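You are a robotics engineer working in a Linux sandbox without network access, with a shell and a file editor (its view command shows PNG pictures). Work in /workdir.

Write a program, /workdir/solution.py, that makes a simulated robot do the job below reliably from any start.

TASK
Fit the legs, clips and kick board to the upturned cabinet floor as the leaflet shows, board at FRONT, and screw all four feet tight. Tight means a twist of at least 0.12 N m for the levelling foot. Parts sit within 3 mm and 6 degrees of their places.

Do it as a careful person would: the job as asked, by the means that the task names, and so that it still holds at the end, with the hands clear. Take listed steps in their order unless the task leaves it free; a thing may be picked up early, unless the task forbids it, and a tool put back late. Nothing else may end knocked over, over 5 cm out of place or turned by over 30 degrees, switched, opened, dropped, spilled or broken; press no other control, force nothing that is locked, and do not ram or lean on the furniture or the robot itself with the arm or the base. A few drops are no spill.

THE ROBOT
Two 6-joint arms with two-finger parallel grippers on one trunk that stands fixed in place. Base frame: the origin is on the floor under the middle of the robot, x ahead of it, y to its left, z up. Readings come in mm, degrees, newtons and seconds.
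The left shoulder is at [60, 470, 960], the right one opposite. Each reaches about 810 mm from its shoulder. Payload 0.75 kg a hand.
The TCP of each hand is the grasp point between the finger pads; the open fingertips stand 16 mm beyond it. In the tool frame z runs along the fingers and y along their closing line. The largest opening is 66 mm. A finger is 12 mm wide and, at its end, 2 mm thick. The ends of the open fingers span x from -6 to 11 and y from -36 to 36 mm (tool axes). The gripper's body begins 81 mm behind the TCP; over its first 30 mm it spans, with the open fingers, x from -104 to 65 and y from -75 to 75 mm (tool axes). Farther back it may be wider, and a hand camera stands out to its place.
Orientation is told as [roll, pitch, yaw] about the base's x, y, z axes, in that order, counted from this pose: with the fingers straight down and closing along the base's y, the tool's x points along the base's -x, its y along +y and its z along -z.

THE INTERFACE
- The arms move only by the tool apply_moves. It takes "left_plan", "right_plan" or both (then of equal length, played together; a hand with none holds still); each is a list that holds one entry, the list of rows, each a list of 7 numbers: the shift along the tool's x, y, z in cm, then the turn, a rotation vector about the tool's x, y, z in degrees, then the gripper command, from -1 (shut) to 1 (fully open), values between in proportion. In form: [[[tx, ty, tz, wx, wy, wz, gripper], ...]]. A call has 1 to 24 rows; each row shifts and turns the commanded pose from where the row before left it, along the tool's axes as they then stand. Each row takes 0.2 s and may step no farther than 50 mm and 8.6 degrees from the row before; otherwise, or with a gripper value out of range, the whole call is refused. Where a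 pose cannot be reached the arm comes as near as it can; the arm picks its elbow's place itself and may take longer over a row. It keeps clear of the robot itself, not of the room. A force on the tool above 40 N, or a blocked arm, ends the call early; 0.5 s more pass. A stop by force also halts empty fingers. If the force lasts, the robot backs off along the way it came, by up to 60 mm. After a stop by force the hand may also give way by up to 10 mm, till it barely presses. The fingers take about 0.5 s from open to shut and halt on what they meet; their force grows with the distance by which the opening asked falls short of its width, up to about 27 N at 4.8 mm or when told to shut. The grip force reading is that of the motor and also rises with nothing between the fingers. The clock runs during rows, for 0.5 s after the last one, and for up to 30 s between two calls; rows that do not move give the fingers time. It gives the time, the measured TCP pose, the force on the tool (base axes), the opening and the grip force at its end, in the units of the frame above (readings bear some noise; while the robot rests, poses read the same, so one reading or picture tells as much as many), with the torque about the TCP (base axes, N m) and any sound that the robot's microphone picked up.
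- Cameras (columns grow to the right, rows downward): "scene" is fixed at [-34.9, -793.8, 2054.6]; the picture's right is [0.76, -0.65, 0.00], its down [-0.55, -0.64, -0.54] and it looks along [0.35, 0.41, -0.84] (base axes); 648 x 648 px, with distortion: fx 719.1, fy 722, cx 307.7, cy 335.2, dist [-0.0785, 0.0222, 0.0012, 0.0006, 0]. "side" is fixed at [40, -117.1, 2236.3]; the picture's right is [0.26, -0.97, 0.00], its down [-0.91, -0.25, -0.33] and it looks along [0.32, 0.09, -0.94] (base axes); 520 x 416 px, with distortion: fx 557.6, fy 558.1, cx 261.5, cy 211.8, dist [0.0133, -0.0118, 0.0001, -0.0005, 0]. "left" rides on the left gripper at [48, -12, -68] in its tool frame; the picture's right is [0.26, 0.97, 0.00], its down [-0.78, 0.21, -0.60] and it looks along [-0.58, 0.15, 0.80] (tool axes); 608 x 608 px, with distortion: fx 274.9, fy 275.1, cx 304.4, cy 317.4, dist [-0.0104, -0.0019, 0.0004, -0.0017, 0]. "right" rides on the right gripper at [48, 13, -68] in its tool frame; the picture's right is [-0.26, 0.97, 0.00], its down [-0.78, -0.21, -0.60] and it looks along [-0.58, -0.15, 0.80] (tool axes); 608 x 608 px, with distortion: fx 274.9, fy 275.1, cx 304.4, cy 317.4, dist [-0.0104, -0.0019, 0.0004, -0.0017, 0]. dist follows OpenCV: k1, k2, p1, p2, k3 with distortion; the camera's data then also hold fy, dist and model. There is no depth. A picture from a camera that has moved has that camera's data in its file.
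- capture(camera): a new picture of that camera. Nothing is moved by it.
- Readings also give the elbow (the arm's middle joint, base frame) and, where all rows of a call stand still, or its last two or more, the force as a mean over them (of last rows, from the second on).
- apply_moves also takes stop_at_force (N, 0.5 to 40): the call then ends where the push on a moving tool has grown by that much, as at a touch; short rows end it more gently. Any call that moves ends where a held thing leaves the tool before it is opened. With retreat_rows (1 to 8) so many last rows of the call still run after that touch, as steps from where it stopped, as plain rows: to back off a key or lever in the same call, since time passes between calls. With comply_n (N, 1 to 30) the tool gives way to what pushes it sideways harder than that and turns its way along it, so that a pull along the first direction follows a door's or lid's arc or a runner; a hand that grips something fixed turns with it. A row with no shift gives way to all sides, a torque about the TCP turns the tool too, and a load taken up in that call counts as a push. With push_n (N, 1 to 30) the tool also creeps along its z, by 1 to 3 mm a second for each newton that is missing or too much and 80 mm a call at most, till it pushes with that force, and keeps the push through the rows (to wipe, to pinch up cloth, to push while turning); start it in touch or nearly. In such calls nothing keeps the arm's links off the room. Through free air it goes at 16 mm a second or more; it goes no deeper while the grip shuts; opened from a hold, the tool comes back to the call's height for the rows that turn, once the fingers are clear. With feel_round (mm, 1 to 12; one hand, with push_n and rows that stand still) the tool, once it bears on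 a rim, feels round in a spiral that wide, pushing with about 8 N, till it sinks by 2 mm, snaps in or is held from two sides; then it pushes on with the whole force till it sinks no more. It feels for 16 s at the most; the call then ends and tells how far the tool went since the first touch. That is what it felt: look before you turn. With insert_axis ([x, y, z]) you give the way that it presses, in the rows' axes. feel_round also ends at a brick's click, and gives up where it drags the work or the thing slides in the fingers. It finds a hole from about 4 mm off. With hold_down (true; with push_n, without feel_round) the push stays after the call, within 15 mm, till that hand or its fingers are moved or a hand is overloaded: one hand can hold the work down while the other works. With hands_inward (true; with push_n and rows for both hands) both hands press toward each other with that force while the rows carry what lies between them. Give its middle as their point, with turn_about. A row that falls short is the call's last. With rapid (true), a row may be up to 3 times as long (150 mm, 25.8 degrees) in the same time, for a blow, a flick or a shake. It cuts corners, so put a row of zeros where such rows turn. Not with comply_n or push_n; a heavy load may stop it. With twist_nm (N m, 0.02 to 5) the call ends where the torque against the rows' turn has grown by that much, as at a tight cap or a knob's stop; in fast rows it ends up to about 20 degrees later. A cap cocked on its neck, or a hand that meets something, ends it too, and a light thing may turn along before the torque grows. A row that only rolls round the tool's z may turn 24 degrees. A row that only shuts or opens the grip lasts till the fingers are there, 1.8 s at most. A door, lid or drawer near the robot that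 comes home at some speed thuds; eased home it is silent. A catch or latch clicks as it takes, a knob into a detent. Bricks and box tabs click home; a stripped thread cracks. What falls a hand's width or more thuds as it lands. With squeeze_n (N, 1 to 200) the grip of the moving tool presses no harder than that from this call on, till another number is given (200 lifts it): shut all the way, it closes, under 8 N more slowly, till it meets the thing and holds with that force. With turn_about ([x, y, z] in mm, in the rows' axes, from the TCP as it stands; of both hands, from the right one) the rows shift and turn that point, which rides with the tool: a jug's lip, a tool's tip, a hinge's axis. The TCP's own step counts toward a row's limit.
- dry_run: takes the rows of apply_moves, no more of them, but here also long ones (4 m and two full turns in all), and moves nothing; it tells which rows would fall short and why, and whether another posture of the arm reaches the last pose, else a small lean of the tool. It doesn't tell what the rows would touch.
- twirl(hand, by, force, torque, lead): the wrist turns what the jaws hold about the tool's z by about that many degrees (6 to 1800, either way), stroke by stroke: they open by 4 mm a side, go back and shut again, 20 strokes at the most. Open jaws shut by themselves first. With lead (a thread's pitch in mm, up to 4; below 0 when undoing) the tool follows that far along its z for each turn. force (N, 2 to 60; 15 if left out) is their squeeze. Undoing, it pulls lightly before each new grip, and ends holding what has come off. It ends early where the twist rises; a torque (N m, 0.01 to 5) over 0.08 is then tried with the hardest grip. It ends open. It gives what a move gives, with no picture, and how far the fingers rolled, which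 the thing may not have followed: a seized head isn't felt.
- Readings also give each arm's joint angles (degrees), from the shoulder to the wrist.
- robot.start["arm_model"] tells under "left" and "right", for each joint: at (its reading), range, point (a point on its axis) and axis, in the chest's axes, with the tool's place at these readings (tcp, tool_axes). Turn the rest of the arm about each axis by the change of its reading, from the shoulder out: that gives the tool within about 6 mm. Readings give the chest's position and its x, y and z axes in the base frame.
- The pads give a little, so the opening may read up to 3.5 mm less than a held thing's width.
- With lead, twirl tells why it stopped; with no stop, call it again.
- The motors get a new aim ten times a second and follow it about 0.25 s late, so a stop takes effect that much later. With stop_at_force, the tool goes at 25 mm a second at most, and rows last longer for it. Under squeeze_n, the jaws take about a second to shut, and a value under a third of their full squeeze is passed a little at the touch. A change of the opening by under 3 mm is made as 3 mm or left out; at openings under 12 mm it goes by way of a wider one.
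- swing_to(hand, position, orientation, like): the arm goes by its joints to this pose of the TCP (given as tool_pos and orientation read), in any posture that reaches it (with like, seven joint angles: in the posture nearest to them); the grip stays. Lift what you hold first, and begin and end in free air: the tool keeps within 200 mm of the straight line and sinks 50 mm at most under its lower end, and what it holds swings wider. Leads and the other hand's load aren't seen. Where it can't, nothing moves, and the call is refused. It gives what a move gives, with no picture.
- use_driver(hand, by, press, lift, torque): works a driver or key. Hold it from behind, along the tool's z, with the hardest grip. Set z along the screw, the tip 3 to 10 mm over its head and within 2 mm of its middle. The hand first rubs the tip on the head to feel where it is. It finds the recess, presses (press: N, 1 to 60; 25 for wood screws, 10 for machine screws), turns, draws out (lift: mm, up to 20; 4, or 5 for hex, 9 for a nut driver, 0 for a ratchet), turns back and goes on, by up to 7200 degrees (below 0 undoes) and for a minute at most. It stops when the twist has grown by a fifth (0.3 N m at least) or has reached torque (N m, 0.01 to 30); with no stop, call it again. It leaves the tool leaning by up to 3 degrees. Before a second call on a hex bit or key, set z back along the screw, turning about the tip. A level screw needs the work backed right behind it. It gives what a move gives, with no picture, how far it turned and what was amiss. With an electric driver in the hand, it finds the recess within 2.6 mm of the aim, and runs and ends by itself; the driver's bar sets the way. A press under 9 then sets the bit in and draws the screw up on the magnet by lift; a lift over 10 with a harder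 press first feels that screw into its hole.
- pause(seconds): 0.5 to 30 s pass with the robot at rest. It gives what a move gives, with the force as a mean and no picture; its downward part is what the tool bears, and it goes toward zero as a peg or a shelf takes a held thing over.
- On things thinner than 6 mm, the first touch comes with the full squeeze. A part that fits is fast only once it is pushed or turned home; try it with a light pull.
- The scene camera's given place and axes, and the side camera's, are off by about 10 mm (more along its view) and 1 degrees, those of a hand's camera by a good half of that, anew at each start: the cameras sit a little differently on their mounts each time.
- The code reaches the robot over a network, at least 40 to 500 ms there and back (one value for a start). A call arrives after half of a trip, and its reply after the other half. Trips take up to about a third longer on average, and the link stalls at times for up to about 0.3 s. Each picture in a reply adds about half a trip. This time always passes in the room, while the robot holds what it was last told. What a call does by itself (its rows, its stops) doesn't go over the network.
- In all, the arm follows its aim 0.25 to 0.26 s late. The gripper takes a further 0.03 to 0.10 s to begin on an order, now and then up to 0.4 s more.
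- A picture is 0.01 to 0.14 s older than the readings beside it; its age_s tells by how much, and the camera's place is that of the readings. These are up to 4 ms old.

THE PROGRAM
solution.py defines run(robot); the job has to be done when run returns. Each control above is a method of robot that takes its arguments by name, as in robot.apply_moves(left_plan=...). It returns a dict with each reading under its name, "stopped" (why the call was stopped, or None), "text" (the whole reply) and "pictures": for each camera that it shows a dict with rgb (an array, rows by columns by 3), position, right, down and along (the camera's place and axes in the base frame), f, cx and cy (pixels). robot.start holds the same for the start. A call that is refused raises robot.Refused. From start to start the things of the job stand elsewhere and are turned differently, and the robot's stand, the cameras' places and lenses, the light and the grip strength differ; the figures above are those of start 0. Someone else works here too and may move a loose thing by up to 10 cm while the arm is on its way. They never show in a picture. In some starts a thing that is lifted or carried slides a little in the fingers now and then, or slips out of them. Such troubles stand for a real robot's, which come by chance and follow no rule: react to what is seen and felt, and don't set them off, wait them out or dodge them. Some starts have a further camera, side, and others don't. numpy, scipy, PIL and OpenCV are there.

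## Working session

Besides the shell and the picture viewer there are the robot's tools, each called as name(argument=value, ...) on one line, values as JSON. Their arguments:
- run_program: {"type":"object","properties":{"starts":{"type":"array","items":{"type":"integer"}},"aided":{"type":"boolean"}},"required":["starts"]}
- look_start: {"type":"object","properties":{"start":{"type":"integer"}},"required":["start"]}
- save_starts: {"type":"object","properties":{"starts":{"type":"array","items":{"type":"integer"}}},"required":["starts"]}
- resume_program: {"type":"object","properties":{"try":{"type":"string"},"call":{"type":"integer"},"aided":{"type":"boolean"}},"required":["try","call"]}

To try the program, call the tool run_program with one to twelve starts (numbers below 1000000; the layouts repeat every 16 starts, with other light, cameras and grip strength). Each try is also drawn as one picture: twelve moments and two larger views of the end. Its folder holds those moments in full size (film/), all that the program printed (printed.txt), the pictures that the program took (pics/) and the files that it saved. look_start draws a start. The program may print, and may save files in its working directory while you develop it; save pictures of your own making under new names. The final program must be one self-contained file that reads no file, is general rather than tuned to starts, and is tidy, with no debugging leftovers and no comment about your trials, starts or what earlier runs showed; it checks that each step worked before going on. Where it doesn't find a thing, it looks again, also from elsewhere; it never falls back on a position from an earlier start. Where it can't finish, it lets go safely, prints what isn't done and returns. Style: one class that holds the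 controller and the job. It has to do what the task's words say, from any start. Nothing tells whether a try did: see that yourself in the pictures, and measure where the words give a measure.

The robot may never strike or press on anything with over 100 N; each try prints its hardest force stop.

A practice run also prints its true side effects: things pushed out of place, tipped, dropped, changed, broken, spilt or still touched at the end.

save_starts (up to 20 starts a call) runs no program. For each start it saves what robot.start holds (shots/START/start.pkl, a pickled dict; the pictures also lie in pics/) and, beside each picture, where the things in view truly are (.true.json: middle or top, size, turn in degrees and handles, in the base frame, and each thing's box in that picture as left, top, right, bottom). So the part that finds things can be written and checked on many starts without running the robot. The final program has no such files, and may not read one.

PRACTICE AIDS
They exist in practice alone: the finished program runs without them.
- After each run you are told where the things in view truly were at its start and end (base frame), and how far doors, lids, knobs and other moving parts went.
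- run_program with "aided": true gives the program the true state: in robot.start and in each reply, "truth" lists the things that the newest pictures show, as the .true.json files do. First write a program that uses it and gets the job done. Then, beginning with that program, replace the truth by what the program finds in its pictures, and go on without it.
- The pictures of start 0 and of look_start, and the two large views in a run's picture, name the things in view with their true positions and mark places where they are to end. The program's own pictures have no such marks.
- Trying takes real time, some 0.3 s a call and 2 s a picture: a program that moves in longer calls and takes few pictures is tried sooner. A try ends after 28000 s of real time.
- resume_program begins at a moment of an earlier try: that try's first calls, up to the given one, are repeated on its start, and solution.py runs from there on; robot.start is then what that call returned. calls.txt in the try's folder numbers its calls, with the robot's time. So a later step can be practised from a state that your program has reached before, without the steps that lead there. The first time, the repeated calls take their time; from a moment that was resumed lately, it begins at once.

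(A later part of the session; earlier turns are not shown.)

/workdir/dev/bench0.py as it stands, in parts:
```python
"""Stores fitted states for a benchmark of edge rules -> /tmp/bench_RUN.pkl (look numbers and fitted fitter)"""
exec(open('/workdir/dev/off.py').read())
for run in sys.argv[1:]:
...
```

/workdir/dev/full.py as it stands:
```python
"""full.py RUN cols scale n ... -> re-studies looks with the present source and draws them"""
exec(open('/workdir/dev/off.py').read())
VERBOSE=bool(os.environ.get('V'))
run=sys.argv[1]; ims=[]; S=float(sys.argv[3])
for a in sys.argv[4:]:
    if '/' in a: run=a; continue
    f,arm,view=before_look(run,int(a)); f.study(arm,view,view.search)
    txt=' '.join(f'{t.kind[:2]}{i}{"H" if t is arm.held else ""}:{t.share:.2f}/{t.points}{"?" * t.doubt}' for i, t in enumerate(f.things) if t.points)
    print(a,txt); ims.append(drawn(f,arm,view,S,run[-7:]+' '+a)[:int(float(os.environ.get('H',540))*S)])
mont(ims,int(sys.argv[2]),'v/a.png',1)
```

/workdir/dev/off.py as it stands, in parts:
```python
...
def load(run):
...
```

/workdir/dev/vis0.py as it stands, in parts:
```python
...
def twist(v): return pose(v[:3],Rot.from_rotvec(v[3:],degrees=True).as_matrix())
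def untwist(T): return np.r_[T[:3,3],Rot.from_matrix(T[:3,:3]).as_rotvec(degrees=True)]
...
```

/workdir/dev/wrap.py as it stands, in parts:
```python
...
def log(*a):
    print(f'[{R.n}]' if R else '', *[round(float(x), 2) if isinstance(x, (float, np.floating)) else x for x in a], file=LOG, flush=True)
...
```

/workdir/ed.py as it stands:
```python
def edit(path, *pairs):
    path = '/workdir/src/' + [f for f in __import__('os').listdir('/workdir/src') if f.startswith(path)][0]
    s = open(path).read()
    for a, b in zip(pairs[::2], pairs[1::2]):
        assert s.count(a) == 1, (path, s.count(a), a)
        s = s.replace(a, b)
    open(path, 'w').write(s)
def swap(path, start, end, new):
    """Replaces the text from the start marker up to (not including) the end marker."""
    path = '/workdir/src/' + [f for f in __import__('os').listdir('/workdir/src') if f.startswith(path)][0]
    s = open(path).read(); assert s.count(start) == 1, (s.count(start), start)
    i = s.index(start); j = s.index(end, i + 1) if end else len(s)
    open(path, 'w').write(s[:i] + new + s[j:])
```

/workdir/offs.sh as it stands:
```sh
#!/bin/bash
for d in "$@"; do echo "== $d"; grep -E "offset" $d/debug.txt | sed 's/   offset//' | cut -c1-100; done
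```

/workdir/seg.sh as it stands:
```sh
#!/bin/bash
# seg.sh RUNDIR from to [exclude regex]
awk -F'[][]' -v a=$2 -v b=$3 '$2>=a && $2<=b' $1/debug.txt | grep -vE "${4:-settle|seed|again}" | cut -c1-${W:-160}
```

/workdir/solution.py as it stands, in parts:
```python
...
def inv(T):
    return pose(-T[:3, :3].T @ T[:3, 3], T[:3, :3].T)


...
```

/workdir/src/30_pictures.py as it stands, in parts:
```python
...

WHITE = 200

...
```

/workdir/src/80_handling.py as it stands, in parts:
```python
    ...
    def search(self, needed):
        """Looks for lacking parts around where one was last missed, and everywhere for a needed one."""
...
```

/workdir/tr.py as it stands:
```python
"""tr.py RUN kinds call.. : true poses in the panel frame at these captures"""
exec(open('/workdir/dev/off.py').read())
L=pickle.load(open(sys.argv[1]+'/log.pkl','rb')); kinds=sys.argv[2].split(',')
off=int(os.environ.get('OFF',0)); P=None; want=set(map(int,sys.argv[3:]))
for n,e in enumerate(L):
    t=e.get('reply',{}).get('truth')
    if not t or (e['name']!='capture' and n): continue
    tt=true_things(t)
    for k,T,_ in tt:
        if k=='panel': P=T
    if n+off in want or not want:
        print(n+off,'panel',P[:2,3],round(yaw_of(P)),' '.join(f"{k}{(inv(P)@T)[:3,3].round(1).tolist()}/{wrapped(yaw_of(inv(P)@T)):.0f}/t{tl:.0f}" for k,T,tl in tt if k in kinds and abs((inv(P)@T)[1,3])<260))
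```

View /workdir/v/a.png

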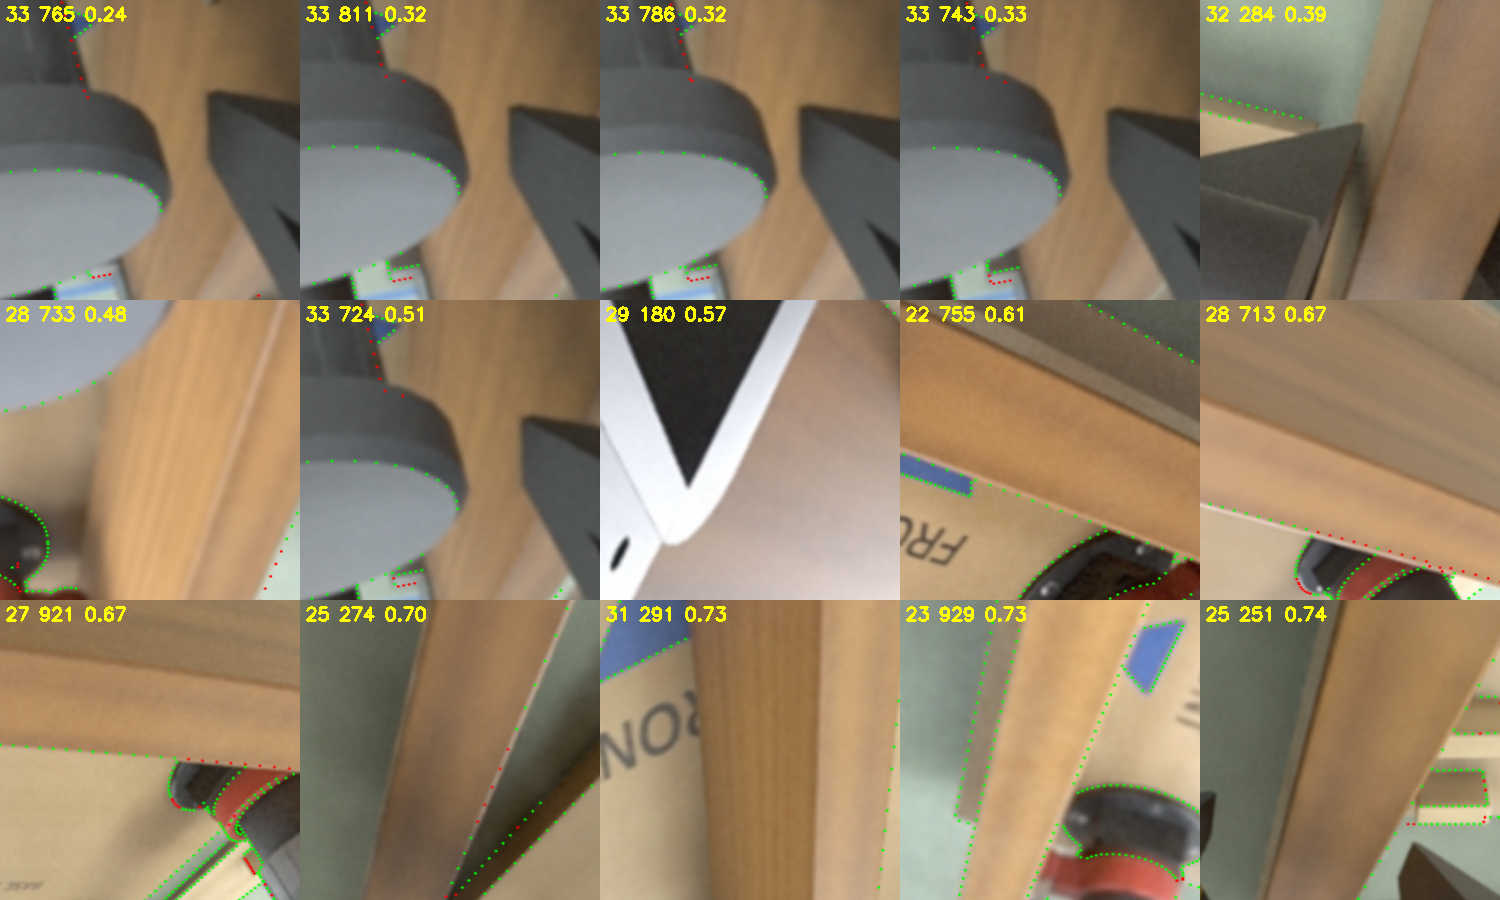

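```bash
cd /workdir && sed -i 's/^WHITE = 200$/XX/; s/ > WHITE$/ > 200/' src/30_pictures.py && python3 - <<'E'
from ed import *
edit('30', "XX\n\n\n", "")
E
python3 dev/full.py runs/018_start31 2 0.8 228 232 238 250; W=170 ./seg.sh runs/018_start32 254 292 'again|seed|settle' | head -60; python3 tr.py runs/018_start32 board,rest 256 262 264 270 276 280 284 288 292; grep -A12 Traceback runs/018_start32/debug.txt | tail -5
```

```text
228 pa0:1.00/109 bo1:0.84/117 re2:0.90/121
232 pa0:1.00/56 bo1:0.65/106 re2:0.86/74
238 pa0:0.98/180 bo1H:0.82/45 re2:0.77/142 cl4:0.95/111 cl5:0.78/58 le8:0.78/65
250 pa0:0.97/146 bo1:0.71/28 cl4:0.93/105 cl5:0.89/82 le8:0.76/38 le9:0.83/30 fo11:0.95/22
[256]   look 256 left 1.5s pa0:0.94/143 bo1:0.76/111 re2:0.59/83 le7:0.20/20
[260]    width 15.6 21.0
[262]   look 262 left 1.0s pa0:1.00/83 bo1H:0.25/67? re2:0.76/38 cl4:0.92/39
[262]        in hand [ -10.07   -0.03   76.17 -122.09  122.05  -10.55]
[262]    like 6.1
[264]   look 264 left 0.6s pa0:1.00/93 bo1H:0.73/70
[264]        in hand [  -3.9    -0.04   68.79 -123.1   124.11   -7.11]
[266]    pressed [1.2  6.84 0.45] [2.4, -2.0, 13.6]
[267]    pressed [0.8  6.12 0.24] [-1.2, 2.5, 17.0]
[267] SETBACK a board does not come down
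[269]   look 269 left 0.6s pa0:0.96/55 bo1H:0.37/67 re2:0.75/69
[269]        in hand [  -3.97    0.37   68.82 -123.16  124.28   -7.49]
[271]    pressed [0.52 6.63 0.05] [-1.0, 0.7, 12.3]
[272]    pressed [0.38 6.23 0.16] [1.0, -1.1, 17.7]
[272] SETBACK a board does not come down
[274]   look 274 left 0.5s pa0:1.00/53 bo1H:0.36/69 re2:0.75/67
[274]        in hand [  -3.55    0.51   68.69 -123.28  124.39   -7.46]
[276]    pressed [1.27 5.85 0.21] [4.4, -3.1, 12.9]
[277]    pressed [1.48 4.72 0.47] [-6.9, 6.2, 15.3]
[277] SETBACK a board does not come down
[279]   look 279 left 0.5s pa0:0.97/59 bo1H:0.35/68 re2:0.75/68
[279]        in hand [  -3.4     0.55   68.6  -123.24  124.34   -7.62]
[281]    pressed [0.72 4.14 0.29] [5.8, -4.5, 14.0]
[282]    pressed [0.45 3.16 0.28] [7.4, -6.9, 16.3]
[282] SETBACK a board does not come down
[284]   look 284 left 0.6s pa0:0.96/53 bo1H:0.29/69? re2:0.74/65
[284]        in hand [  -3.4     0.55   68.6  -123.24  124.34   -7.62]
[286]    pressed [0.79 3.37 0.1 ] [-1.3, 1.2, 7.9]
[287]    pressed [0.81 3.08 0.26] [7.3, -7.3, 16.4]
[287] SETBACK a board does not come down
[289]   look 289 left 1.0s pa0:0.98/54 bo1H:0.30/70?? re2:0.66/68
[289]        in hand [  -3.4     0.55   68.6  -123.24  124.33   -7.62]
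[291]    pressed [0.34 2.71 0.23] [7.5, -5.7, 10.0]
[292]    pressed [0.37 2.71 0.23] [1.3, -0.9, 14.4]
[292] SETBACK a board does not come down
256 panel [558. -23.] -2 board[-64.8, 222.4, 8.0]/-103/t0 rest[-64.8, 221.9, 0.0]/-103/t0
262 panel [558. -23.] -2 board[-64.7, 224.3, 22.0]/-104/t1 rest[-64.8, 222.9, 0.0]/-104/t0
264 panel [558. -23.] -2 board[-188.5, 56.7, 22.0]/-15/t1 rest[-64.8, 222.9, 0.0]/-104/t0
284 panel [558. -23.] -2 board[-145.4, 162.8, 19.0]/-91/t0 rest[-64.8, 222.9, 0.0]/-104/t0
```

View /workdir/v/a.png

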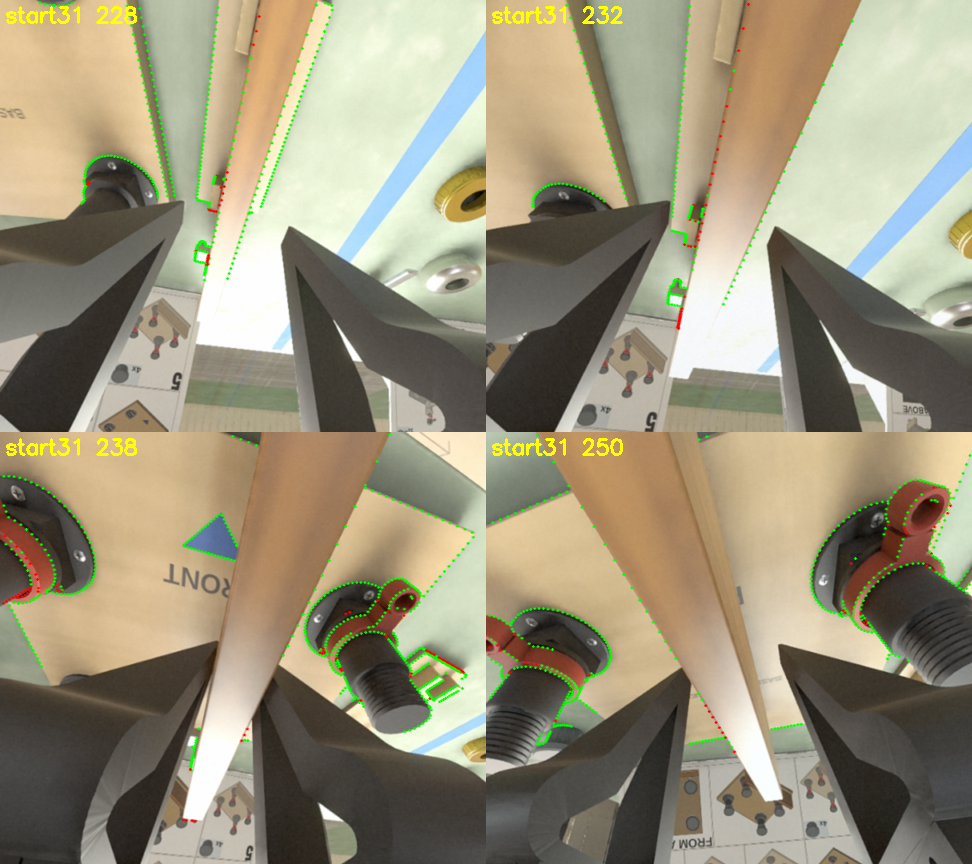

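```bash
cd /workdir && python3 dev/full.py runs/018_start32 3 0.85 256 258 262 264 269 2>&1 | tail -6; W=170 ./seg.sh runs/018_start32 250 264 'seed|settle'
```

```text
Traceback (most recent call last):
  File "/workdir/dev/full.py", line 7, in <module>
    f,arm,view=before_look(run,int(a)); f.study(arm,view,view.search)
               ~~~~~~~~~~~^^^^^^^^^^^^
  File "<string>", line 64, in before_look
KeyError: 258
[251]     again board -1 1.8 18.0 0.76
[251]   look 251 left 1.7s pa0:0.91/139 bo1:0.76/110 re2:0.81/63 cl4:0.88/99 le6:0.79/47
[251]    approach [  -0.04   -0.11    0.01    0.     -0.   -179.98] 40.0
[251] plan front board [505.46 202.6  757.93] left 12.33 tilt 10.0 z 77.48 [-185.   60.    0.    0.    0.  -15.]
[253]   look 253 left 1.4s pa0:0.94/150 bo1:0.79/112 re2:0.81/138 cl4:0.91/65 le7:0.09/22
[253]    approach [ 0.06  0.09  0.01  0.   -0.01  0.03] 40.0
[256]     again rest 12.45 -0.8 2.0 0.62
[256]   look 256 left 1.5s pa0:0.94/143 bo1:0.76/111 re2:0.59/83 le7:0.20/20
[260]    width 15.6 21.0
[262]     again board 10.05 -31.6 -31.6 0.23
[262]   look 262 left 1.0s pa0:1.00/83 bo1H:0.25/67? re2:0.76/38 cl4:0.92/39
[262]        in hand [ -10.07   -0.03   76.17 -122.09  122.05  -10.55]
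[262]    like 6.1
[264]     again board 8.55 -27.6 8.8 0.73
[264]   look 264 left 0.6s pa0:1.00/93 bo1H:0.73/70
[264]        in hand [  -3.9    -0.04   68.79 -123.1   124.11   -7.11]
```

```bash
cd /workdir && python3 dev/full.py runs/018_start32 3 0.85 251 256 262 264 269 10 2>&1 | tail -6; python3 tr.py runs/018_start32 board,rest 10 251 256;  grep -E "board|bo1" runs/018_start32/debug.txt | head -8 | cut -c1-150
```

```text
251 pa0:0.92/144 bo1:0.80/95 re2:0.82/60 cl4:0.87/101 le6:0.80/49
256 pa0:0.93/149 bo1:0.85/108 re2:0.62/82 le7:0.20/20
262 pa0:1.00/99 bo1H:0.78/54 re2:0.74/39 cl4:0.92/39
264 pa0:1.00/98 bo1H:0.78/63
269 pa0:0.96/69 bo1H:0.37/63 re2:0.76/66
10 pa0:0.93/180 bo1:0.97/32 re2:0.65/89 cl3:0.76/174 cl4:0.91/159
10 panel [559. -24.] -2 board[-65.8, 223.3, 8.0]/-103/t0 rest[-65.8, 222.8, 0.0]/-103/t0
251 panel [558. -23.] -2 board[-64.8, 222.4, 8.0]/-103/t0 rest[-64.8, 221.9, 0.0]/-103/t0
256 panel [558. -23.] -2 board[-64.8, 222.4, 8.0]/-103/t0 rest[-64.8, 221.9, 0.0]/-103/t0
[14]     seed board [500. 200.] 0.88 127
[14]   look 5 left 3.0s pa0:0.78/448 bo1:0.88/127 re2:0.93/86 cl3:0.85/188
[14]   look 10 left 1.5s pa0:0.93/169 bo1:0.97/29 re2:0.63/86 cl3:0.75/175
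[14]   look 12 left 1.3s pa0:0.95/377 bo1:0.93/113 re2:0.85/85 cl3:0.93/156 cl4:0.84/195
[14]   look 14 left 1.1s pa0:0.95/625 bo1:0.92/307 re2:0.84/183 cl3:0.86/174
[26]   look 17 right 1.9s pa0:0.87/501 bo1:0.98/60 le5:1.00/65 le6:0.99/94 le7:1.00/53 le8:0.96/85 fo9:0.99/85
[26]   look 26 right 3.5s pa0:0.94/635 bo1:0.84/86 re2:0.87/127 le5:0.97/110 le6:1.00/120 le7:0.89/87 le8:1.00/106 fo9:0.88/110 fo10:0.70/80 fo12:0.75
[85]   look 85 right 2.0s pa0:1.00/215 bo1:0.88/109 le5:0.95/93 le6:0.96/90 le7:0.75/59 le8:0.95/77 fo9:0.94/62 fo10:0.88/105 fo11:0.90/42 fo12:0.78/1
```

View /workdir/v/a.png

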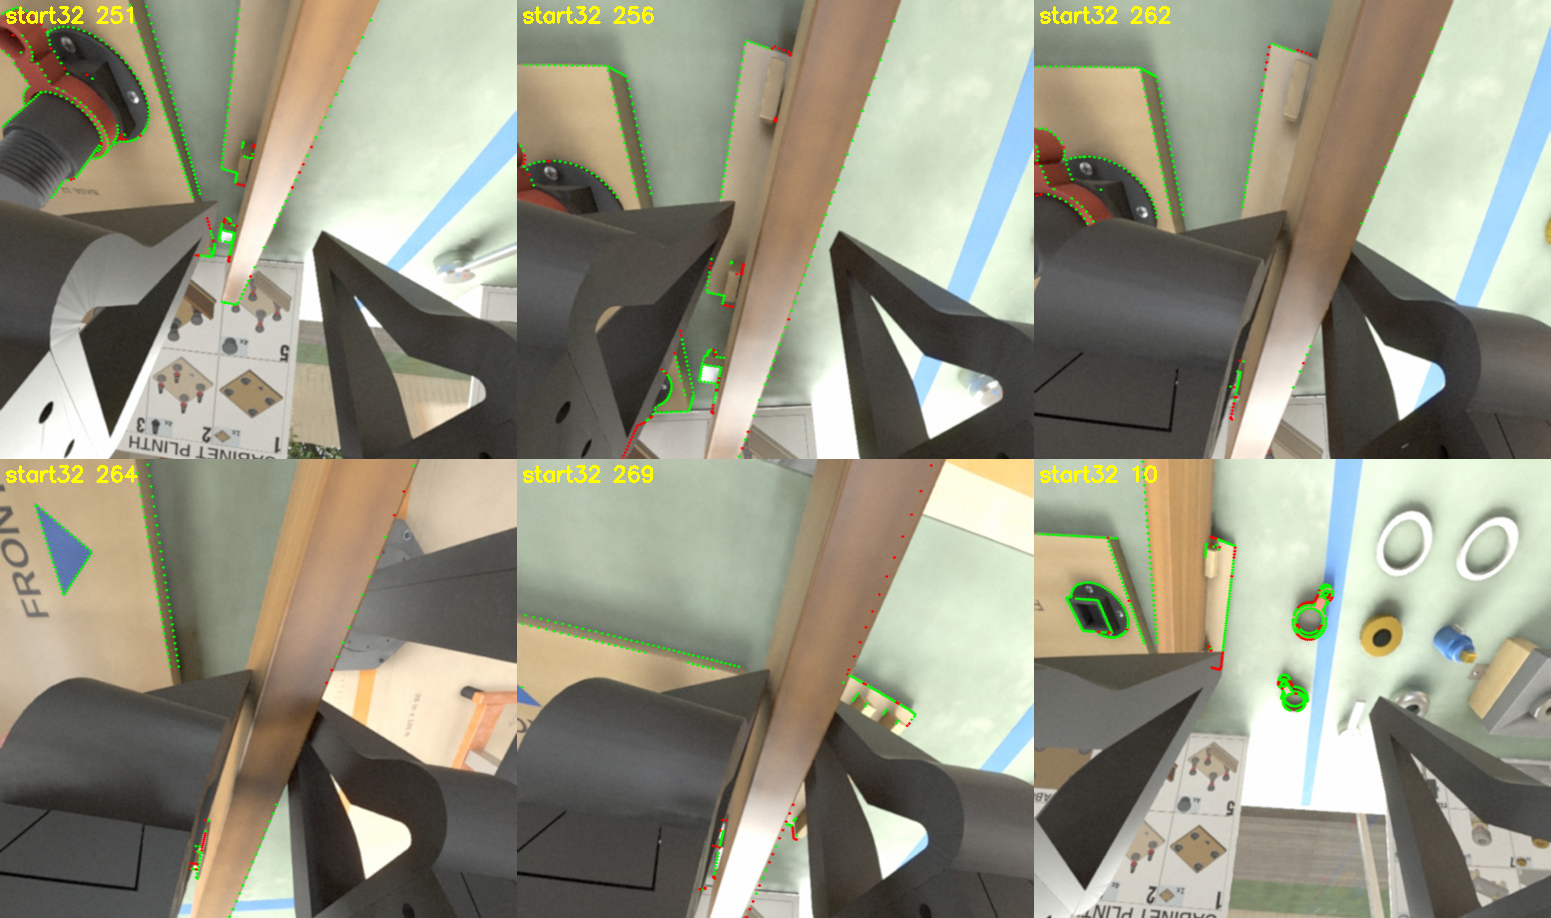

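```bash
cd /workdir && W=130 ./seg.sh runs/018_start26 196 222 'again|seed|settle|inspect' | head -40; python3 tr.py runs/018_start26 board,clip 202 208 217 220;  W=130 ./seg.sh runs/018_start23 336 358 'again|seed|settle|inspect' | head -30; python3 tr.py runs/018_start23 board,clip 340 346 355 357
```

```text
[196]   look 196 left 0.4s pa0:0.97/80 cl2:0.90/67 bo4H:0.72/58 re5:0.80/44
[196]        in hand [ -10.28   -0.54   76.34 -121.81  121.87  -10.23]
[196]    like 7.86
[196] CHECKPOINT held_front_board call 196 time 370.0
[199]   look 199 left 0.3s pa0:0.98/86 cl3:1.00/47 bo4H:0.98/58
[199]        in hand [ -10.26   -0.83   76.28 -121.71  121.8    -9.95]
[201]   look 201 left 0.2s pa0:1.00/75 bo4H:0.98/58
[201]        in hand [ -10.24   -0.98   76.24 -121.67  121.78   -9.81]
[204]    pressed [ 0.26 -1.73  0.11] [3.5, -2.1, 3.1]
[206]   look 206 left 0.2s pa0:1.00/61 bo4H:0.95/57
[206]        in hand [ -10.23   -1.2    76.21 -121.6   121.72   -9.62]
[210]    pressed [ 0.24 -2.05  0.34] [3.6, -3.2, 5.5]
[211]    pressed [0.51 0.06 0.33] [-7.2, 9.4, 5.9]
[217]   look 217 right 0.7s pa0:0.95/321 cl2:0.97/72 cl3:0.93/70 bo4:0.97/155 re5:0.71/232 le6:0.79/72 fo7:0.95/43 le8:0.90/30 le1
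[220]   look 220 left 0.6s pa0:0.97/332 cl2:0.92/72 cl3:0.97/68 bo4:0.96/163 re5:1.00/21 le6:0.95/58 fo7:0.84/91 le9:0.90/21 le10:
[220]    offset front right clip [-0.42 -0.63  0.1  -0.12 -0.03  1.98] 0.97 68
[220]    offset front left clip [-0.02 -0.22  0.13 -0.6   0.28  2.78] 0.92 72
[220]    offset front board [-0.36 -2.82  0.54  0.03  0.19  0.17] 0.96 163
[220] SETBACK the front board does not sit right
[222] plan front board [429.33  33.8  768.48] left 1.25 tilt 10.0 z 78.52 None
217 panel [538.  47.] 3 clip[-57.9, 104.4, 42.0]/3/t0 clip[-56.9, -105.9, 42.0]/3/t0 board[-112.1, -3.7, 18.0]/1/t0
220 panel [538.  47.] 3 clip[-57.9, 104.4, 42.0]/3/t0 clip[-56.9, -105.9, 42.0]/3/t0 board[-112.1, -3.7, 18.0]/1/t0
[337]    width 15.6 31.4
[339]   look 339 right 0.3s pa0:0.99/93 bo11H:0.90/48 re12:0.67/36
[339]        in hand [  22.56   -0.14   75.11  119.66 -119.56  -15.48]
[339]    like 1.37
[339] CHECKPOINT held_front_board call 339 time 643.5
[341]   look 341 right 0.3s pa0:0.98/111 le3:0.92/26 bo11H:0.94/48
[341]        in hand [  22.65   -0.17   75.11  119.71 -119.46  -15.56]
[343]   look 343 right 0.2s pa0:0.99/102 bo11H:0.90/48
[343]        in hand [  22.69   -0.25   75.1   119.76 -119.46  -15.63]
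[345]    pressed [ 0.86 -3.73  0.27] [2.1, 3.2, 3.1]
[347]   look 347 right 0.3s pa0:0.96/76 bo11H:0.90/48 re12:0.76/55
[347]        in hand [  22.74   -0.33   75.07  119.79 -119.48  -15.69]
[348]    pressed [ 0.71 -2.48  0.19] [8.0, 7.7, 7.4]
[349]    pressed [ 0.68 -0.54  0.21] [11.2, 12.0, -4.0]
[354]   look 354 right 1.1s pa0:0.97/374 cl1:0.91/78 cl2:0.95/66 le3:1.00/22 le4:0.98/56 le5:0.76/72 le6:0.91/67 fo7:0.89/28 bo11:
[357]   look 357 left 0.8s pa0:0.96/430 cl1:0.89/72 cl2:0.97/76 le3:0.86/56 le4:0.64/73 le5:0.78/40 le6:0.78/63 fo7:0.85/107 fo8:0
[357]    offset front right clip [ 0.04 -0.31  0.14  0.24 -0.04  2.26] 0.97 76
[357]    offset front left clip [0.03 0.62 0.12 0.02 0.43 2.03] 0.89 72
[357]    offset front board [-0.26 -2.7   0.42 -0.05  0.03 -0.08] 0.75 193
[357] SETBACK the front board does not sit right
357 panel [558.  -7.] 8 clip[-57.2, 106.0, 42.0]/2/t0 clip[-58.6, -104.8, 42.0]/2/t0 board[-112.0, -1.5, 18.0]/0/t0
```

```bash
cd /workdir && cat > dev/slides.py <<'E'
exec(open('/workdir/dev/off.py').read())
import re
for run in sys.argv[1:]:
    last=None; out=[]
    for l in open(run+'/debug.txt'):
        if '  width' in l: last=None
        if '  look' in l: m=re.search(r' (\w\w)\d+H:(\S+)',l); info=m.groups() if m else None
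        if 'in hand' in l:
            v=np.array(l[l.rindex('[')+1:l.rindex(']')].split(),float); T=twist(v)
            if last is not None:
                d=untwist(T@inv(last)); d[:3]=T[:3,3]-last[:3,3]
                if np.abs(d[:3]).max()>1.3 or np.abs(d[3:]).max()>2.5: out.append(f'{l.split()[0]} {info} {d.round(1)}')
            last=T
    print(run[-2:],' | '.join(out))
E
python3 dev/slides.py runs/016_* runs/018_*
```

```text
20 [710] ('fo', '0.79/62') [ 0.9  0.1 -1.4 -0.  -0.4 -0. ]
21 
22 [110] ('le', '0.80/81') [ 2.2  0.3  5.3 -0.3 -2.6  0.4] | [133] ('le', '0.88/86') [ 1.9  0.5  2.8 -0.  -0.2  1.1]
23 [392] ('fo', '0.91/79') [-1.4 -0.3  0.6  0.5  0.2 -0.2] | [578] ('fo', '0.66/76') [-0.4 -0.  -3.3  0.3 -2.7 -0.3]
24 [39] ('le', '0.71/99') [ 0.9 -0.7  1.5 -0.1 -0.9 -1.3] | [95] ('le', '0.89/81') [ 1.9 -0.  -1.8 -0.   3.  -0.2]
25 
26 [442] ('fo', '0.75/71') [-1.2  0.2  1.  -0.1 -3.1  0.3] | [447] ('fo', '0.76/72') [-1.2  0.1  0.7 -0.3 -2.6  0.1] | [452] ('fo', '0.73/73') [-1.2 -0.2  5.7 -0.5  0.8 -0.5]
27 [261] ('bo', '0.97/69') [ 2.2 -1.2  0.7  0.9  1.7 -0.2] | [279] ('bo', '0.63/67') [ 2.3 -0.2 -0.6  0.1 -0.9 -0.1]
28 [85] ('le', '0.80/69') [ 8.9 -0.4 11.   0.1  0.6 -0. ] | [164] ('cl', '0.97/87') [ 0.4  0.1  0.5 -0.2 -3.6  0.1]
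29 [156] ('cl', '0.84/76') [ 0.   0.2 -0.4 -0.1 -3.1 -0.4] | [229] ('bo', '0.89/55') [-0.6  0.1  5.9 -0.1 -0.7  0.1]
30 
31 
32 [264] ('bo', '0.73/70') [ 6.2 -0.  -7.4  0.3  3.1 -0.5]
33 [214] ('bo', '1.00/50') [ 0.   0.1  5.3 -0.1  0.3 -0.2] | [255] ('fo', '0.82/80') [ 1.3  0.2 -0.  -0.4 -0.   0.2]
```

```bash
cd /workdir && ls runs/018_start22 | grep -v "^cp_" ; head -c 600 runs/018_start22/printed.txt; ./offs.sh runs/018_start2{2,3,6,7,8,9} runs/018_start33 | grep -E "==|board" ; python3 - <<'E'
import pickle
L=pickle.load(open('/workdir/runs/018_start22/log.pkl','rb'))
t=[e['reply']['truth'] for e in L if e.get('reply',{}).get('truth')][-1]
print(t[0]); print([x for x in t if 'foot' in x['name']][:1])
E
```

```text
calls.txt
debug.txt
film
film.png
log.pkl
pics
printed.txt
solution.py
st
calls 835 time 1948.6 undone [] failures 1
== runs/018_start22
[297]  front board [ 0.28 -2.06  0.95 -0.22  0.04 -0.28] 0.85 126
[834]  front board [ 0.02 -1.35  0.15  0.05  0.1  -0.31] 0.95 160
== runs/018_start23
[357]  front board [-0.26 -2.7   0.42 -0.05  0.03 -0.08] 0.75 193
[379]  front board [-0.82  0.62  0.62 -0.19  0.11 -0.09] 0.74 248
[929]  front board [ 1.27  0.9   0.27 -0.1  -0.    0.46] 0.74 244
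== runs/018_start26
[220]  front board [-0.36 -2.82  0.54  0.03  0.19  0.17] 0.96 163
[242]  front board [-1.22 -1.24  0.54  0.04  0.22 -0.22] 0.96 152
[830]  front board [-0.41 -1.33  0.15  0.06  0.09  0.01] 0.93 151
== runs/018_start27
[323]  front board [ 0.33 -1.97  0.59 -0.01  0.14 -0.05] 0.75 236
[1016]  front board [ 2.01 -1.65  0.08  0.02 -0.09  0.12] 0.93 135
[1039]  front board [-0.11  0.22  0.21  0.01  0.13 -0.19] 0.88 136
[1045]  front board [-0.13  0.23  0.15 -0.01  0.12 -0.17] 0.9 133
== runs/018_start28
[283]  front board [-0.05 -0.77  0.42  0.   -0.31 -0.09] 0.95 144
[780]  front board [ 0.99 -1.26  0.41  0.02  0.1  -0.45] 0.92 158
== runs/018_start29
[267]  front board [-1.23 -0.15  0.58  0.    0.2   0.08] 0.92 137
[852]  front board [-0.85 -0.22  0.22  0.11  0.25 -0.01] 0.94 120
== runs/018_start33
[237]  front board [-0.18  0.39  0.51  0.15  0.22 -0.05] 0.86 247
[817]  front board [ 1.19  0.14  0.21  0.02  0.32 -0.05] 0.92 251
{'name': 'cabinet floor panel', 'centre': [532.0, -14.0, 769.0], 'size': [290.0, 260.0, 38.0], 'yaw': -86.0, 'tilt': 0, 'foot_top_z': [750.0, 788.0]}
[{'name': 'levelling foot', 'centre': [467.0, 86.0, 850.0], 'size': [52.0, 51.0, 36.0], 'yaw': -94.0, 'tilt': 0, 'foot_top_z': [832.0, 868.0]}]
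```

```bash
cd /workdir && W=130 ./seg.sh runs/018_start27 254 280 'again|seed|inspect' | head -60; python3 tr.py runs/018_start27 board,clip 259 261 265 279;  W=130 ./seg.sh runs/018_start27 655 667 'again|seed|inspect' | head -30; W=130 ./seg.sh runs/018_start31 146 160 'again|seed|inspect' | head -30
```

```text
[254]    settle [ 0.99 -4.62  0.16] [ 0.7  -1.15  1.5  -0.18 -0.32  0.02]
[255]    settle [0.65 1.49 0.09] [ 0.7  -1.65  3.   -0.21 -0.4   0.02]
[256]    width 15.6 33.0
[258]   look 258 left 0.9s pa0:0.93/112 bo1H:0.54/70 re2:0.85/52 le5:0.85/20
[258]        in hand [  -6.09    0.31   78.73 -124.32  123.45   -7.57]
[258]    like 9.57
[258] CHECKPOINT held_front_board call 258 time 499.2
[261]   look 261 left 0.8s pa0:0.98/105 bo1H:0.97/69 cl4:0.81/52
[261]        in hand [  -3.86   -0.89   79.47 -124.55  124.2    -4.81]
[263]   look 263 left 0.3s pa0:1.00/78 bo1H:0.97/70
[263]        in hand [  -4.1    -1.09   79.28 -124.5   124.27   -4.55]
[263]    settle [2.93 2.89 0.19] [0. 0. 0. 0. 0. 0.]
[264]    settle [ 1.99 -2.72  0.29] [0. 0. 0. 0. 0. 0.]
[265]    settle [ 4.18 -7.89  0.61] [-0.53 -0.84  1.36 -0.11  0.   -0.09]
[266]    settle [ 2.59 13.68  1.25] [ 0.15 -2.34  2.86 -0.33 -0.15 -0.24]
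[267]    settle [0.58 0.01 0.34] [-0.81 -1.48  1.36  0.04  0.18 -0.08]
[268]    pressed [0.76 3.16 0.32] [3.7, -5.1, -6.8]
[270]   look 270 left 0.2s pa0:1.00/58 bo1H:0.99/70
[270]        in hand [  -4.06   -1.21   79.17 -124.47  124.31   -4.42]
[270]    settle [0.91 0.19 0.46] [-0.81 -1.48  1.36  0.04  0.18 -0.08]
[271]    settle [ 1.9  -2.89  0.33] [-0.81 -1.48  1.36  0.04  0.18 -0.08]
[272]    settle [2.61 5.87 0.12] [ 0.06 -1.85  2.8  -0.05  0.05 -0.13]
[273]    settle [ 2.38 -0.75  0.34] [ 1.12 -1.09  1.3   0.01  0.06 -0.13]
[274]    settle [2.22 2.14 0.29] [ 2.01 -1.88  1.68 -0.13 -0.01 -0.16]
[275]    settle [1.39 0.9  0.24] [ 0.91 -1.74  0.61 -0.02  0.05 -0.22]
[276] SETBACK the hand is held up
[279]   look 279 left 0.7s pa0:0.89/82 bo1H:0.63/67 re2:0.93/107 cl3:0.93/54
[279]        in hand [  -1.8    -1.43   78.57 -123.81  123.92   -5.22]
[279]    settle [ 4.3  12.75  1.28] [0. 0. 0. 0. 0. 0.]
[280]    settle [ 1.91 -1.18  0.41] [0. 0. 0. 0. 0. 0.]
261 panel [519.  -9.] 4 clip[-58.0, 105.9, 42.0]/-1/t0 clip[-57.6, -103.4, 42.0]/0/t0 board[-111.2, -2.8, 89.0]/0/t3
279 panel [519.  -9.] 4 clip[-58.0, 106.1, 42.0]/0/t0 clip[-57.6, -103.4, 42.0]/0/t0 board[-104.2, 164.4, 20.0]/-91/t1
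[655]    settle [ 0.4  -0.18  0.28] [-0.07 -0.1   3.6   0.35 -0.11 -0.2 ]
[656]    width 50.2 7.1
[657]    stroke 79.95 [ 0.63 -0.31  0.34] 50.2 [-15.7, -14.3, -0.6] [0.15, -0.2, 0.19]
[659]   look 659 right 0.5s pa0:0.96/199 re2:0.77/126 le6:0.91/22 le7:0.79/34 fo9:0.45/38 fo10:0.69/91
[659]    foot 961.92 [  87.62 -105.62   83.74] 0.15 0.69 0 0.0
[659]    settle [0.78 3.1  0.53] [-0.08 -0.63  2.1   0.29  0.03 -0.42]
[660]    settle [ 1.88 -1.38  0.07] [-0.08 -0.63  2.1   0.29  0.03 -0.42]
[661]    settle [ 1.41 -2.86  0.39] [ 0.71 -0.13  2.79  0.31  0.02 -0.45]
[662]    settle [0.29 1.81 0.37] [ 0.2   0.36  4.22  0.41 -0.14 -0.39]
[663]    settle [1.7  1.59 0.13] [ 0.19  0.22  3.32  0.38 -0.   -0.26]
[664]    settle [1.34 2.21 0.47] [-0.08 -0.59  2.52  0.33 -0.03 -0.27]
[665] SETBACK the hand is held up
[667] strokes right 7.77 70 80 tilt 40.0
[147]   look 147 left 0.4s bo1:0.88/60 re2:0.40/20 cl5H:0.89/54
[147]        in hand [   9.77    0.02   17.02  -37.89 -137.55   12.93]
[147]    like 5.25
[147] CHECKPOINT held_front_right_clip call 147 time 276.1
[150]   look 150 left 0.6s pa0:0.98/131 cl5H:0.87/54 le9:0.89/46 fo10:0.98/41 fo12:0.82/66
[150]        in hand [   9.77    0.12   17.03  -38.37 -137.6    12.87]
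[152]   look 152 left 0.5s pa0:0.99/134 cl5H:0.88/51 le9:0.90/40 fo10:1.00/33 fo12:0.84/80
[152]        in hand [   9.76    0.16   16.96  -38.54 -137.68   12.78]
[152]    settle [ 1.64 -7.37  0.67] [0. 0. 0. 0. 0. 0.]
[153]    settle [ 1.64 -7.44  0.6 ] [0. 0. 0. 0. 0. 0.]
[154]    settle [ 2.01 14.07  1.03] [-0.24 -0.78  1.5  -0.15 -0.25 -0.07]
[155]    settle [ 1.27 -7.96  0.97] [-1.2  -0.47  0.    0.23  0.02 -0.17]
[156]    settle [  2.39 -11.31   0.84] [-1.05 -1.09  1.5  -0.15 -0.22 -0.18]
[157]    settle [ 1.12 -2.15  0.26] [-0.68 -2.22  3.   -0.52 -0.42 -0.17]
[158] SETBACK the hand is held up
[160]   look 160 left 0.5s pa0:0.96/46 fo3:0.97/70 cl5H:0.94/52 le6:0.56/77 fo11:0.98/61 fo12:1.00/35
[160]        in hand [   9.69    0.2    16.98  -38.69 -137.8    12.88]
[160]    settle [ 1.32 11.85  0.15] [0. 0. 0. 0. 0. 0.]
```

```bash
cd /workdir && cat > dev/scat.py <<'E'
import re,sys,pickle,numpy as np
rows=[]
for run in sys.argv[1:]:
    L=pickle.load(open(run+'/log.pkl','rb')); last=None
    for l in open(run+'/debug.txt'):
        if ' settle ' in l:
            n=int(l[1:l.index(']')]); v=np.array(re.search(r'settle \[(.*?)\]',l)[1].split(),float)
            if last==n-1 and L[n]['name']=='apply_moves':
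                s='left' if 'left_plan' in L[n]['args'] else 'right'; r=L[n]['reply']; q=r[s+'_joint angles']
                rows.append((q[3],q[1],*v,r[s+'_width']))
            last=n
        else: last=None
R=np.array(rows)
for lo,hi in zip((0,30,35,39,43,47,52,60,75),(30,35,39,43,47,52,60,75,180)):
    m=(R[:,0]>=lo)&(R[:,0]<hi)
    if m.any(): print(lo,hi,m.sum(),'side',np.percentile(R[m,2],[50,90]).round(1),'vert',np.percentile(R[m,3],[5,25,50,75,95]).round(1),'ang',np.percentile(R[m,4],[50,90]).round(2))
E
python3 dev/scat.py runs/016_* runs/018_*; grep -h "^\[[0-9]*\] plan" runs/018_*/debug.txt | grep -E "board|right clip" | cut -c1-140 | head -50
```

```text
0 30 17 side [1.6 2.5] vert [-12.   -7.4  -1.4   0.5  13.8] ang [0.41 1.03]
30 35 41 side [1.4 2.6] vert [-5.8 -2.1 -0.2  0.9  2.1] ang [0.29 0.48]
35 39 48 side [0.9 2.2] vert [-3.8 -1.5 -0.3  1.6  3.9] ang [0.24 0.47]
39 43 252 side [1.  1.9] vert [-4.8 -1.6  0.1  1.4  4. ] ang [0.28 0.46]
43 47 307 side [1.  2.1] vert [-4.1 -2.1 -0.3  1.2  3.6] ang [0.28 0.53]
47 52 467 side [1.1 2.2] vert [-3.5 -1.5 -0.2  1.2  3.7] ang [0.25 0.46]
52 60 183 side [1.2 2.5] vert [-3.8 -1.8 -0.5  0.6  2.6] ang [0.27 0.52]
60 75 364 side [1.1 2.1] vert [-3.1 -1.1 -0.2  0.7  2.2] ang [0.25 0.47]
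75 180 399 side [1.1 2.3] vert [-2.5 -1.2 -0.4  0.3  1.6] ang [0.29 0.48]
[143] plan front right clip [545.57 331.73 750.  ] left 10.06 tilt 15.0 z 20.82 [-105.    0.   18.    0.    0.    0.]
[165] plan front right clip [428.36 -16.51 768.  ] right 2.24 tilt 10.0 z 20.63 None
[235] plan front board [491.81 203.03 758.14] left 9.63 tilt 15.0 z 78.78 None
[260] plan front board [368.97 -22.73 749.95] left 1.12 tilt 15.0 z 78.78 None
[164] plan front right clip [568.29 307.19 750.  ] left 10.4 tilt 10.0 z 20.63 [-185.   20.    0.   -0.   -0.  -30.]
[184] plan front right clip [373.22 -16.64 750.2 ] right 2.56 tilt 10.0 z 20.63 None
[248] plan front board [526.91 203.54 758.12] left 13.34 tilt 5.0 z 77.74 [-165.  120.    0.   -0.   -0.  -30.]
[267] plan front board [379.2   84.93 750.07] right 2.62 tilt 25.0 z 79.27 None
[290] plan front board [376.75  84.86 750.08] right 2.61 tilt 25.0 z 79.27 None
[310] plan front board [376.26  86.14 750.07] right 2.62 tilt 25.0 z 79.27 None
[330] plan front board [359.91  61.85 750.08] right 1.72 tilt 15.0 z 78.78 None
[359] plan front board [447.55 -29.73 768.5 ] left 2.4 tilt 25.0 z 79.27 None
[154] plan front right clip [598.05 319.19 750.  ] left 11.08 tilt 40.0 z 20.55 None
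[224] plan front board [530.89 217.71 758.04] left 7.96 tilt 10.0 z 77.48 None
[247] plan front board [438.92 175.26 750.03] left 8.07 tilt 10.0 z 77.48 None
[139] plan front right clip [640.88 306.58 750.  ] left 11.13 tilt 15.0 z 20.82 [-185.   40.    0.    0.    0.    0.]
[162] plan front right clip [372.42   3.07 749.92] right 2.28 tilt 10.0 z 20.63 None
[227] plan front board [507.71 219.08 758.02] left 13.62 tilt 10.0 z 77.48 [-105.  280.    0.    0.    0.  -30.]
[245] plan front board [415.44 250.48 749.88] left 4.7 tilt 20.0 z 79.03 None
[274] plan front board [377.68 -40.05 749.9 ] left 1.61 tilt 20.0 z 79.03 None
[127] plan front right clip [528.33 345.32 750.  ] left 6.29 tilt 30.0 z 20.91 None
[185] plan front board [500.78 254.03 758.02] left 8.13 tilt 10.0 z 77.48 None
[222] plan front board [429.33  33.8  768.48] left 1.25 tilt 10.0 z 78.52 None
[157] plan front right clip [578.86 317.14 750.  ] left 10.02 tilt 15.0 z 20.82 [-105.   -0.   18.    0.    0.    0.]
[177] plan front right clip [419.66 -27.02 767.98] right 2.23 tilt 10.0 z 20.63 None
[247] plan front board [571.78 204.42 758.09] left 13.95 tilt 5.0 z 77.74 None
[285] plan front board [412.27 138.78 749.9 ] left 11.48 tilt 10.0 z 78.52 None
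[1018] plan front board [413.19 -26.05 768.1 ] left 1.45 tilt 15.0 z 78.78 None
[147] plan front right clip [637.08 325.59 750.  ] left 9.84 tilt 40.0 z 20.55 None
[180] plan front right clip [484.01 -53.57 768.03] left 9.4 tilt 40.0 z 20.55 None
[236] plan front board [524.56 197.76 758.08] left 7.78 tilt 10.0 z 77.48 None
[255] plan front board [405.69 157.39 749.98] left 7.76 tilt 10.0 z 77.48 None
[142] plan front right clip [596.74 304.95 750.01] left 9.48 tilt 40.0 z 20.55 None
[211] plan front board [555.27 226.18 757.99] left 1.05 tilt 10.0 z 78.52 None
[213] plan front board [555.39 226.01 758.  ] left 9.47 tilt 5.0 z 77.74 None
[235] plan front board [400.86 190.08 750.02] left 8.07 tilt 10.0 z 77.48 None
[137] plan front right clip [555.02 333.21 749.99] left 10.87 tilt 40.0 z 20.55 None
[166] plan front right clip [511.02 -31.94 768.04] right 4.22 tilt 20.0 z 20.94 None
[226] plan front board [495.01 225.64 758.05] left 9.42 tilt 10.0 z 78.52 [-65.  20.  18.   0.   0. -90.]
[244] plan front board [424.19  20.06 768.03] right 2.39 tilt 15.0 z 78.78 None
[254] plan front board [424.57  20.17 768.03] right 2.41 tilt 15.0 z 78.78 None
[263] plan front board [424.7   20.23 768.04] right 2.43 tilt 15.0 z 78.78 None
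[272] plan front board [424.76  20.28 768.05] right 2.43 tilt 15.0 z 78.78 None
[281] plan front board [424.75  20.35 768.06] right 2.44 tilt 15.0 z 78.78 None
[291] plan front board [424.84  20.41 768.07] right 2.44 tilt 15.0 z 78.78 None
[158] plan front right clip [511.67 338.5  749.99] left 10.52 tilt 10.0 z 20.63 [-185.   60.   -0.    0.    0.    0.]
[183] plan front right clip [379.55  42.46 750.07] right 2.43 tilt 15.0 z 20.82 None
[249] plan front board [505.36 202.66 757.92] left 2.46 tilt 25.0 z 79.27 None
[251] plan front board [505.46 202.6  757.93] left 12.33 tilt 10.0 z 77.48 [-185.   60.    0.    0.    0.  -15.]
[136] plan front right clip [635.55 383.71 750.  ] left 5.29 tilt 30.0 z 20.91 None
```

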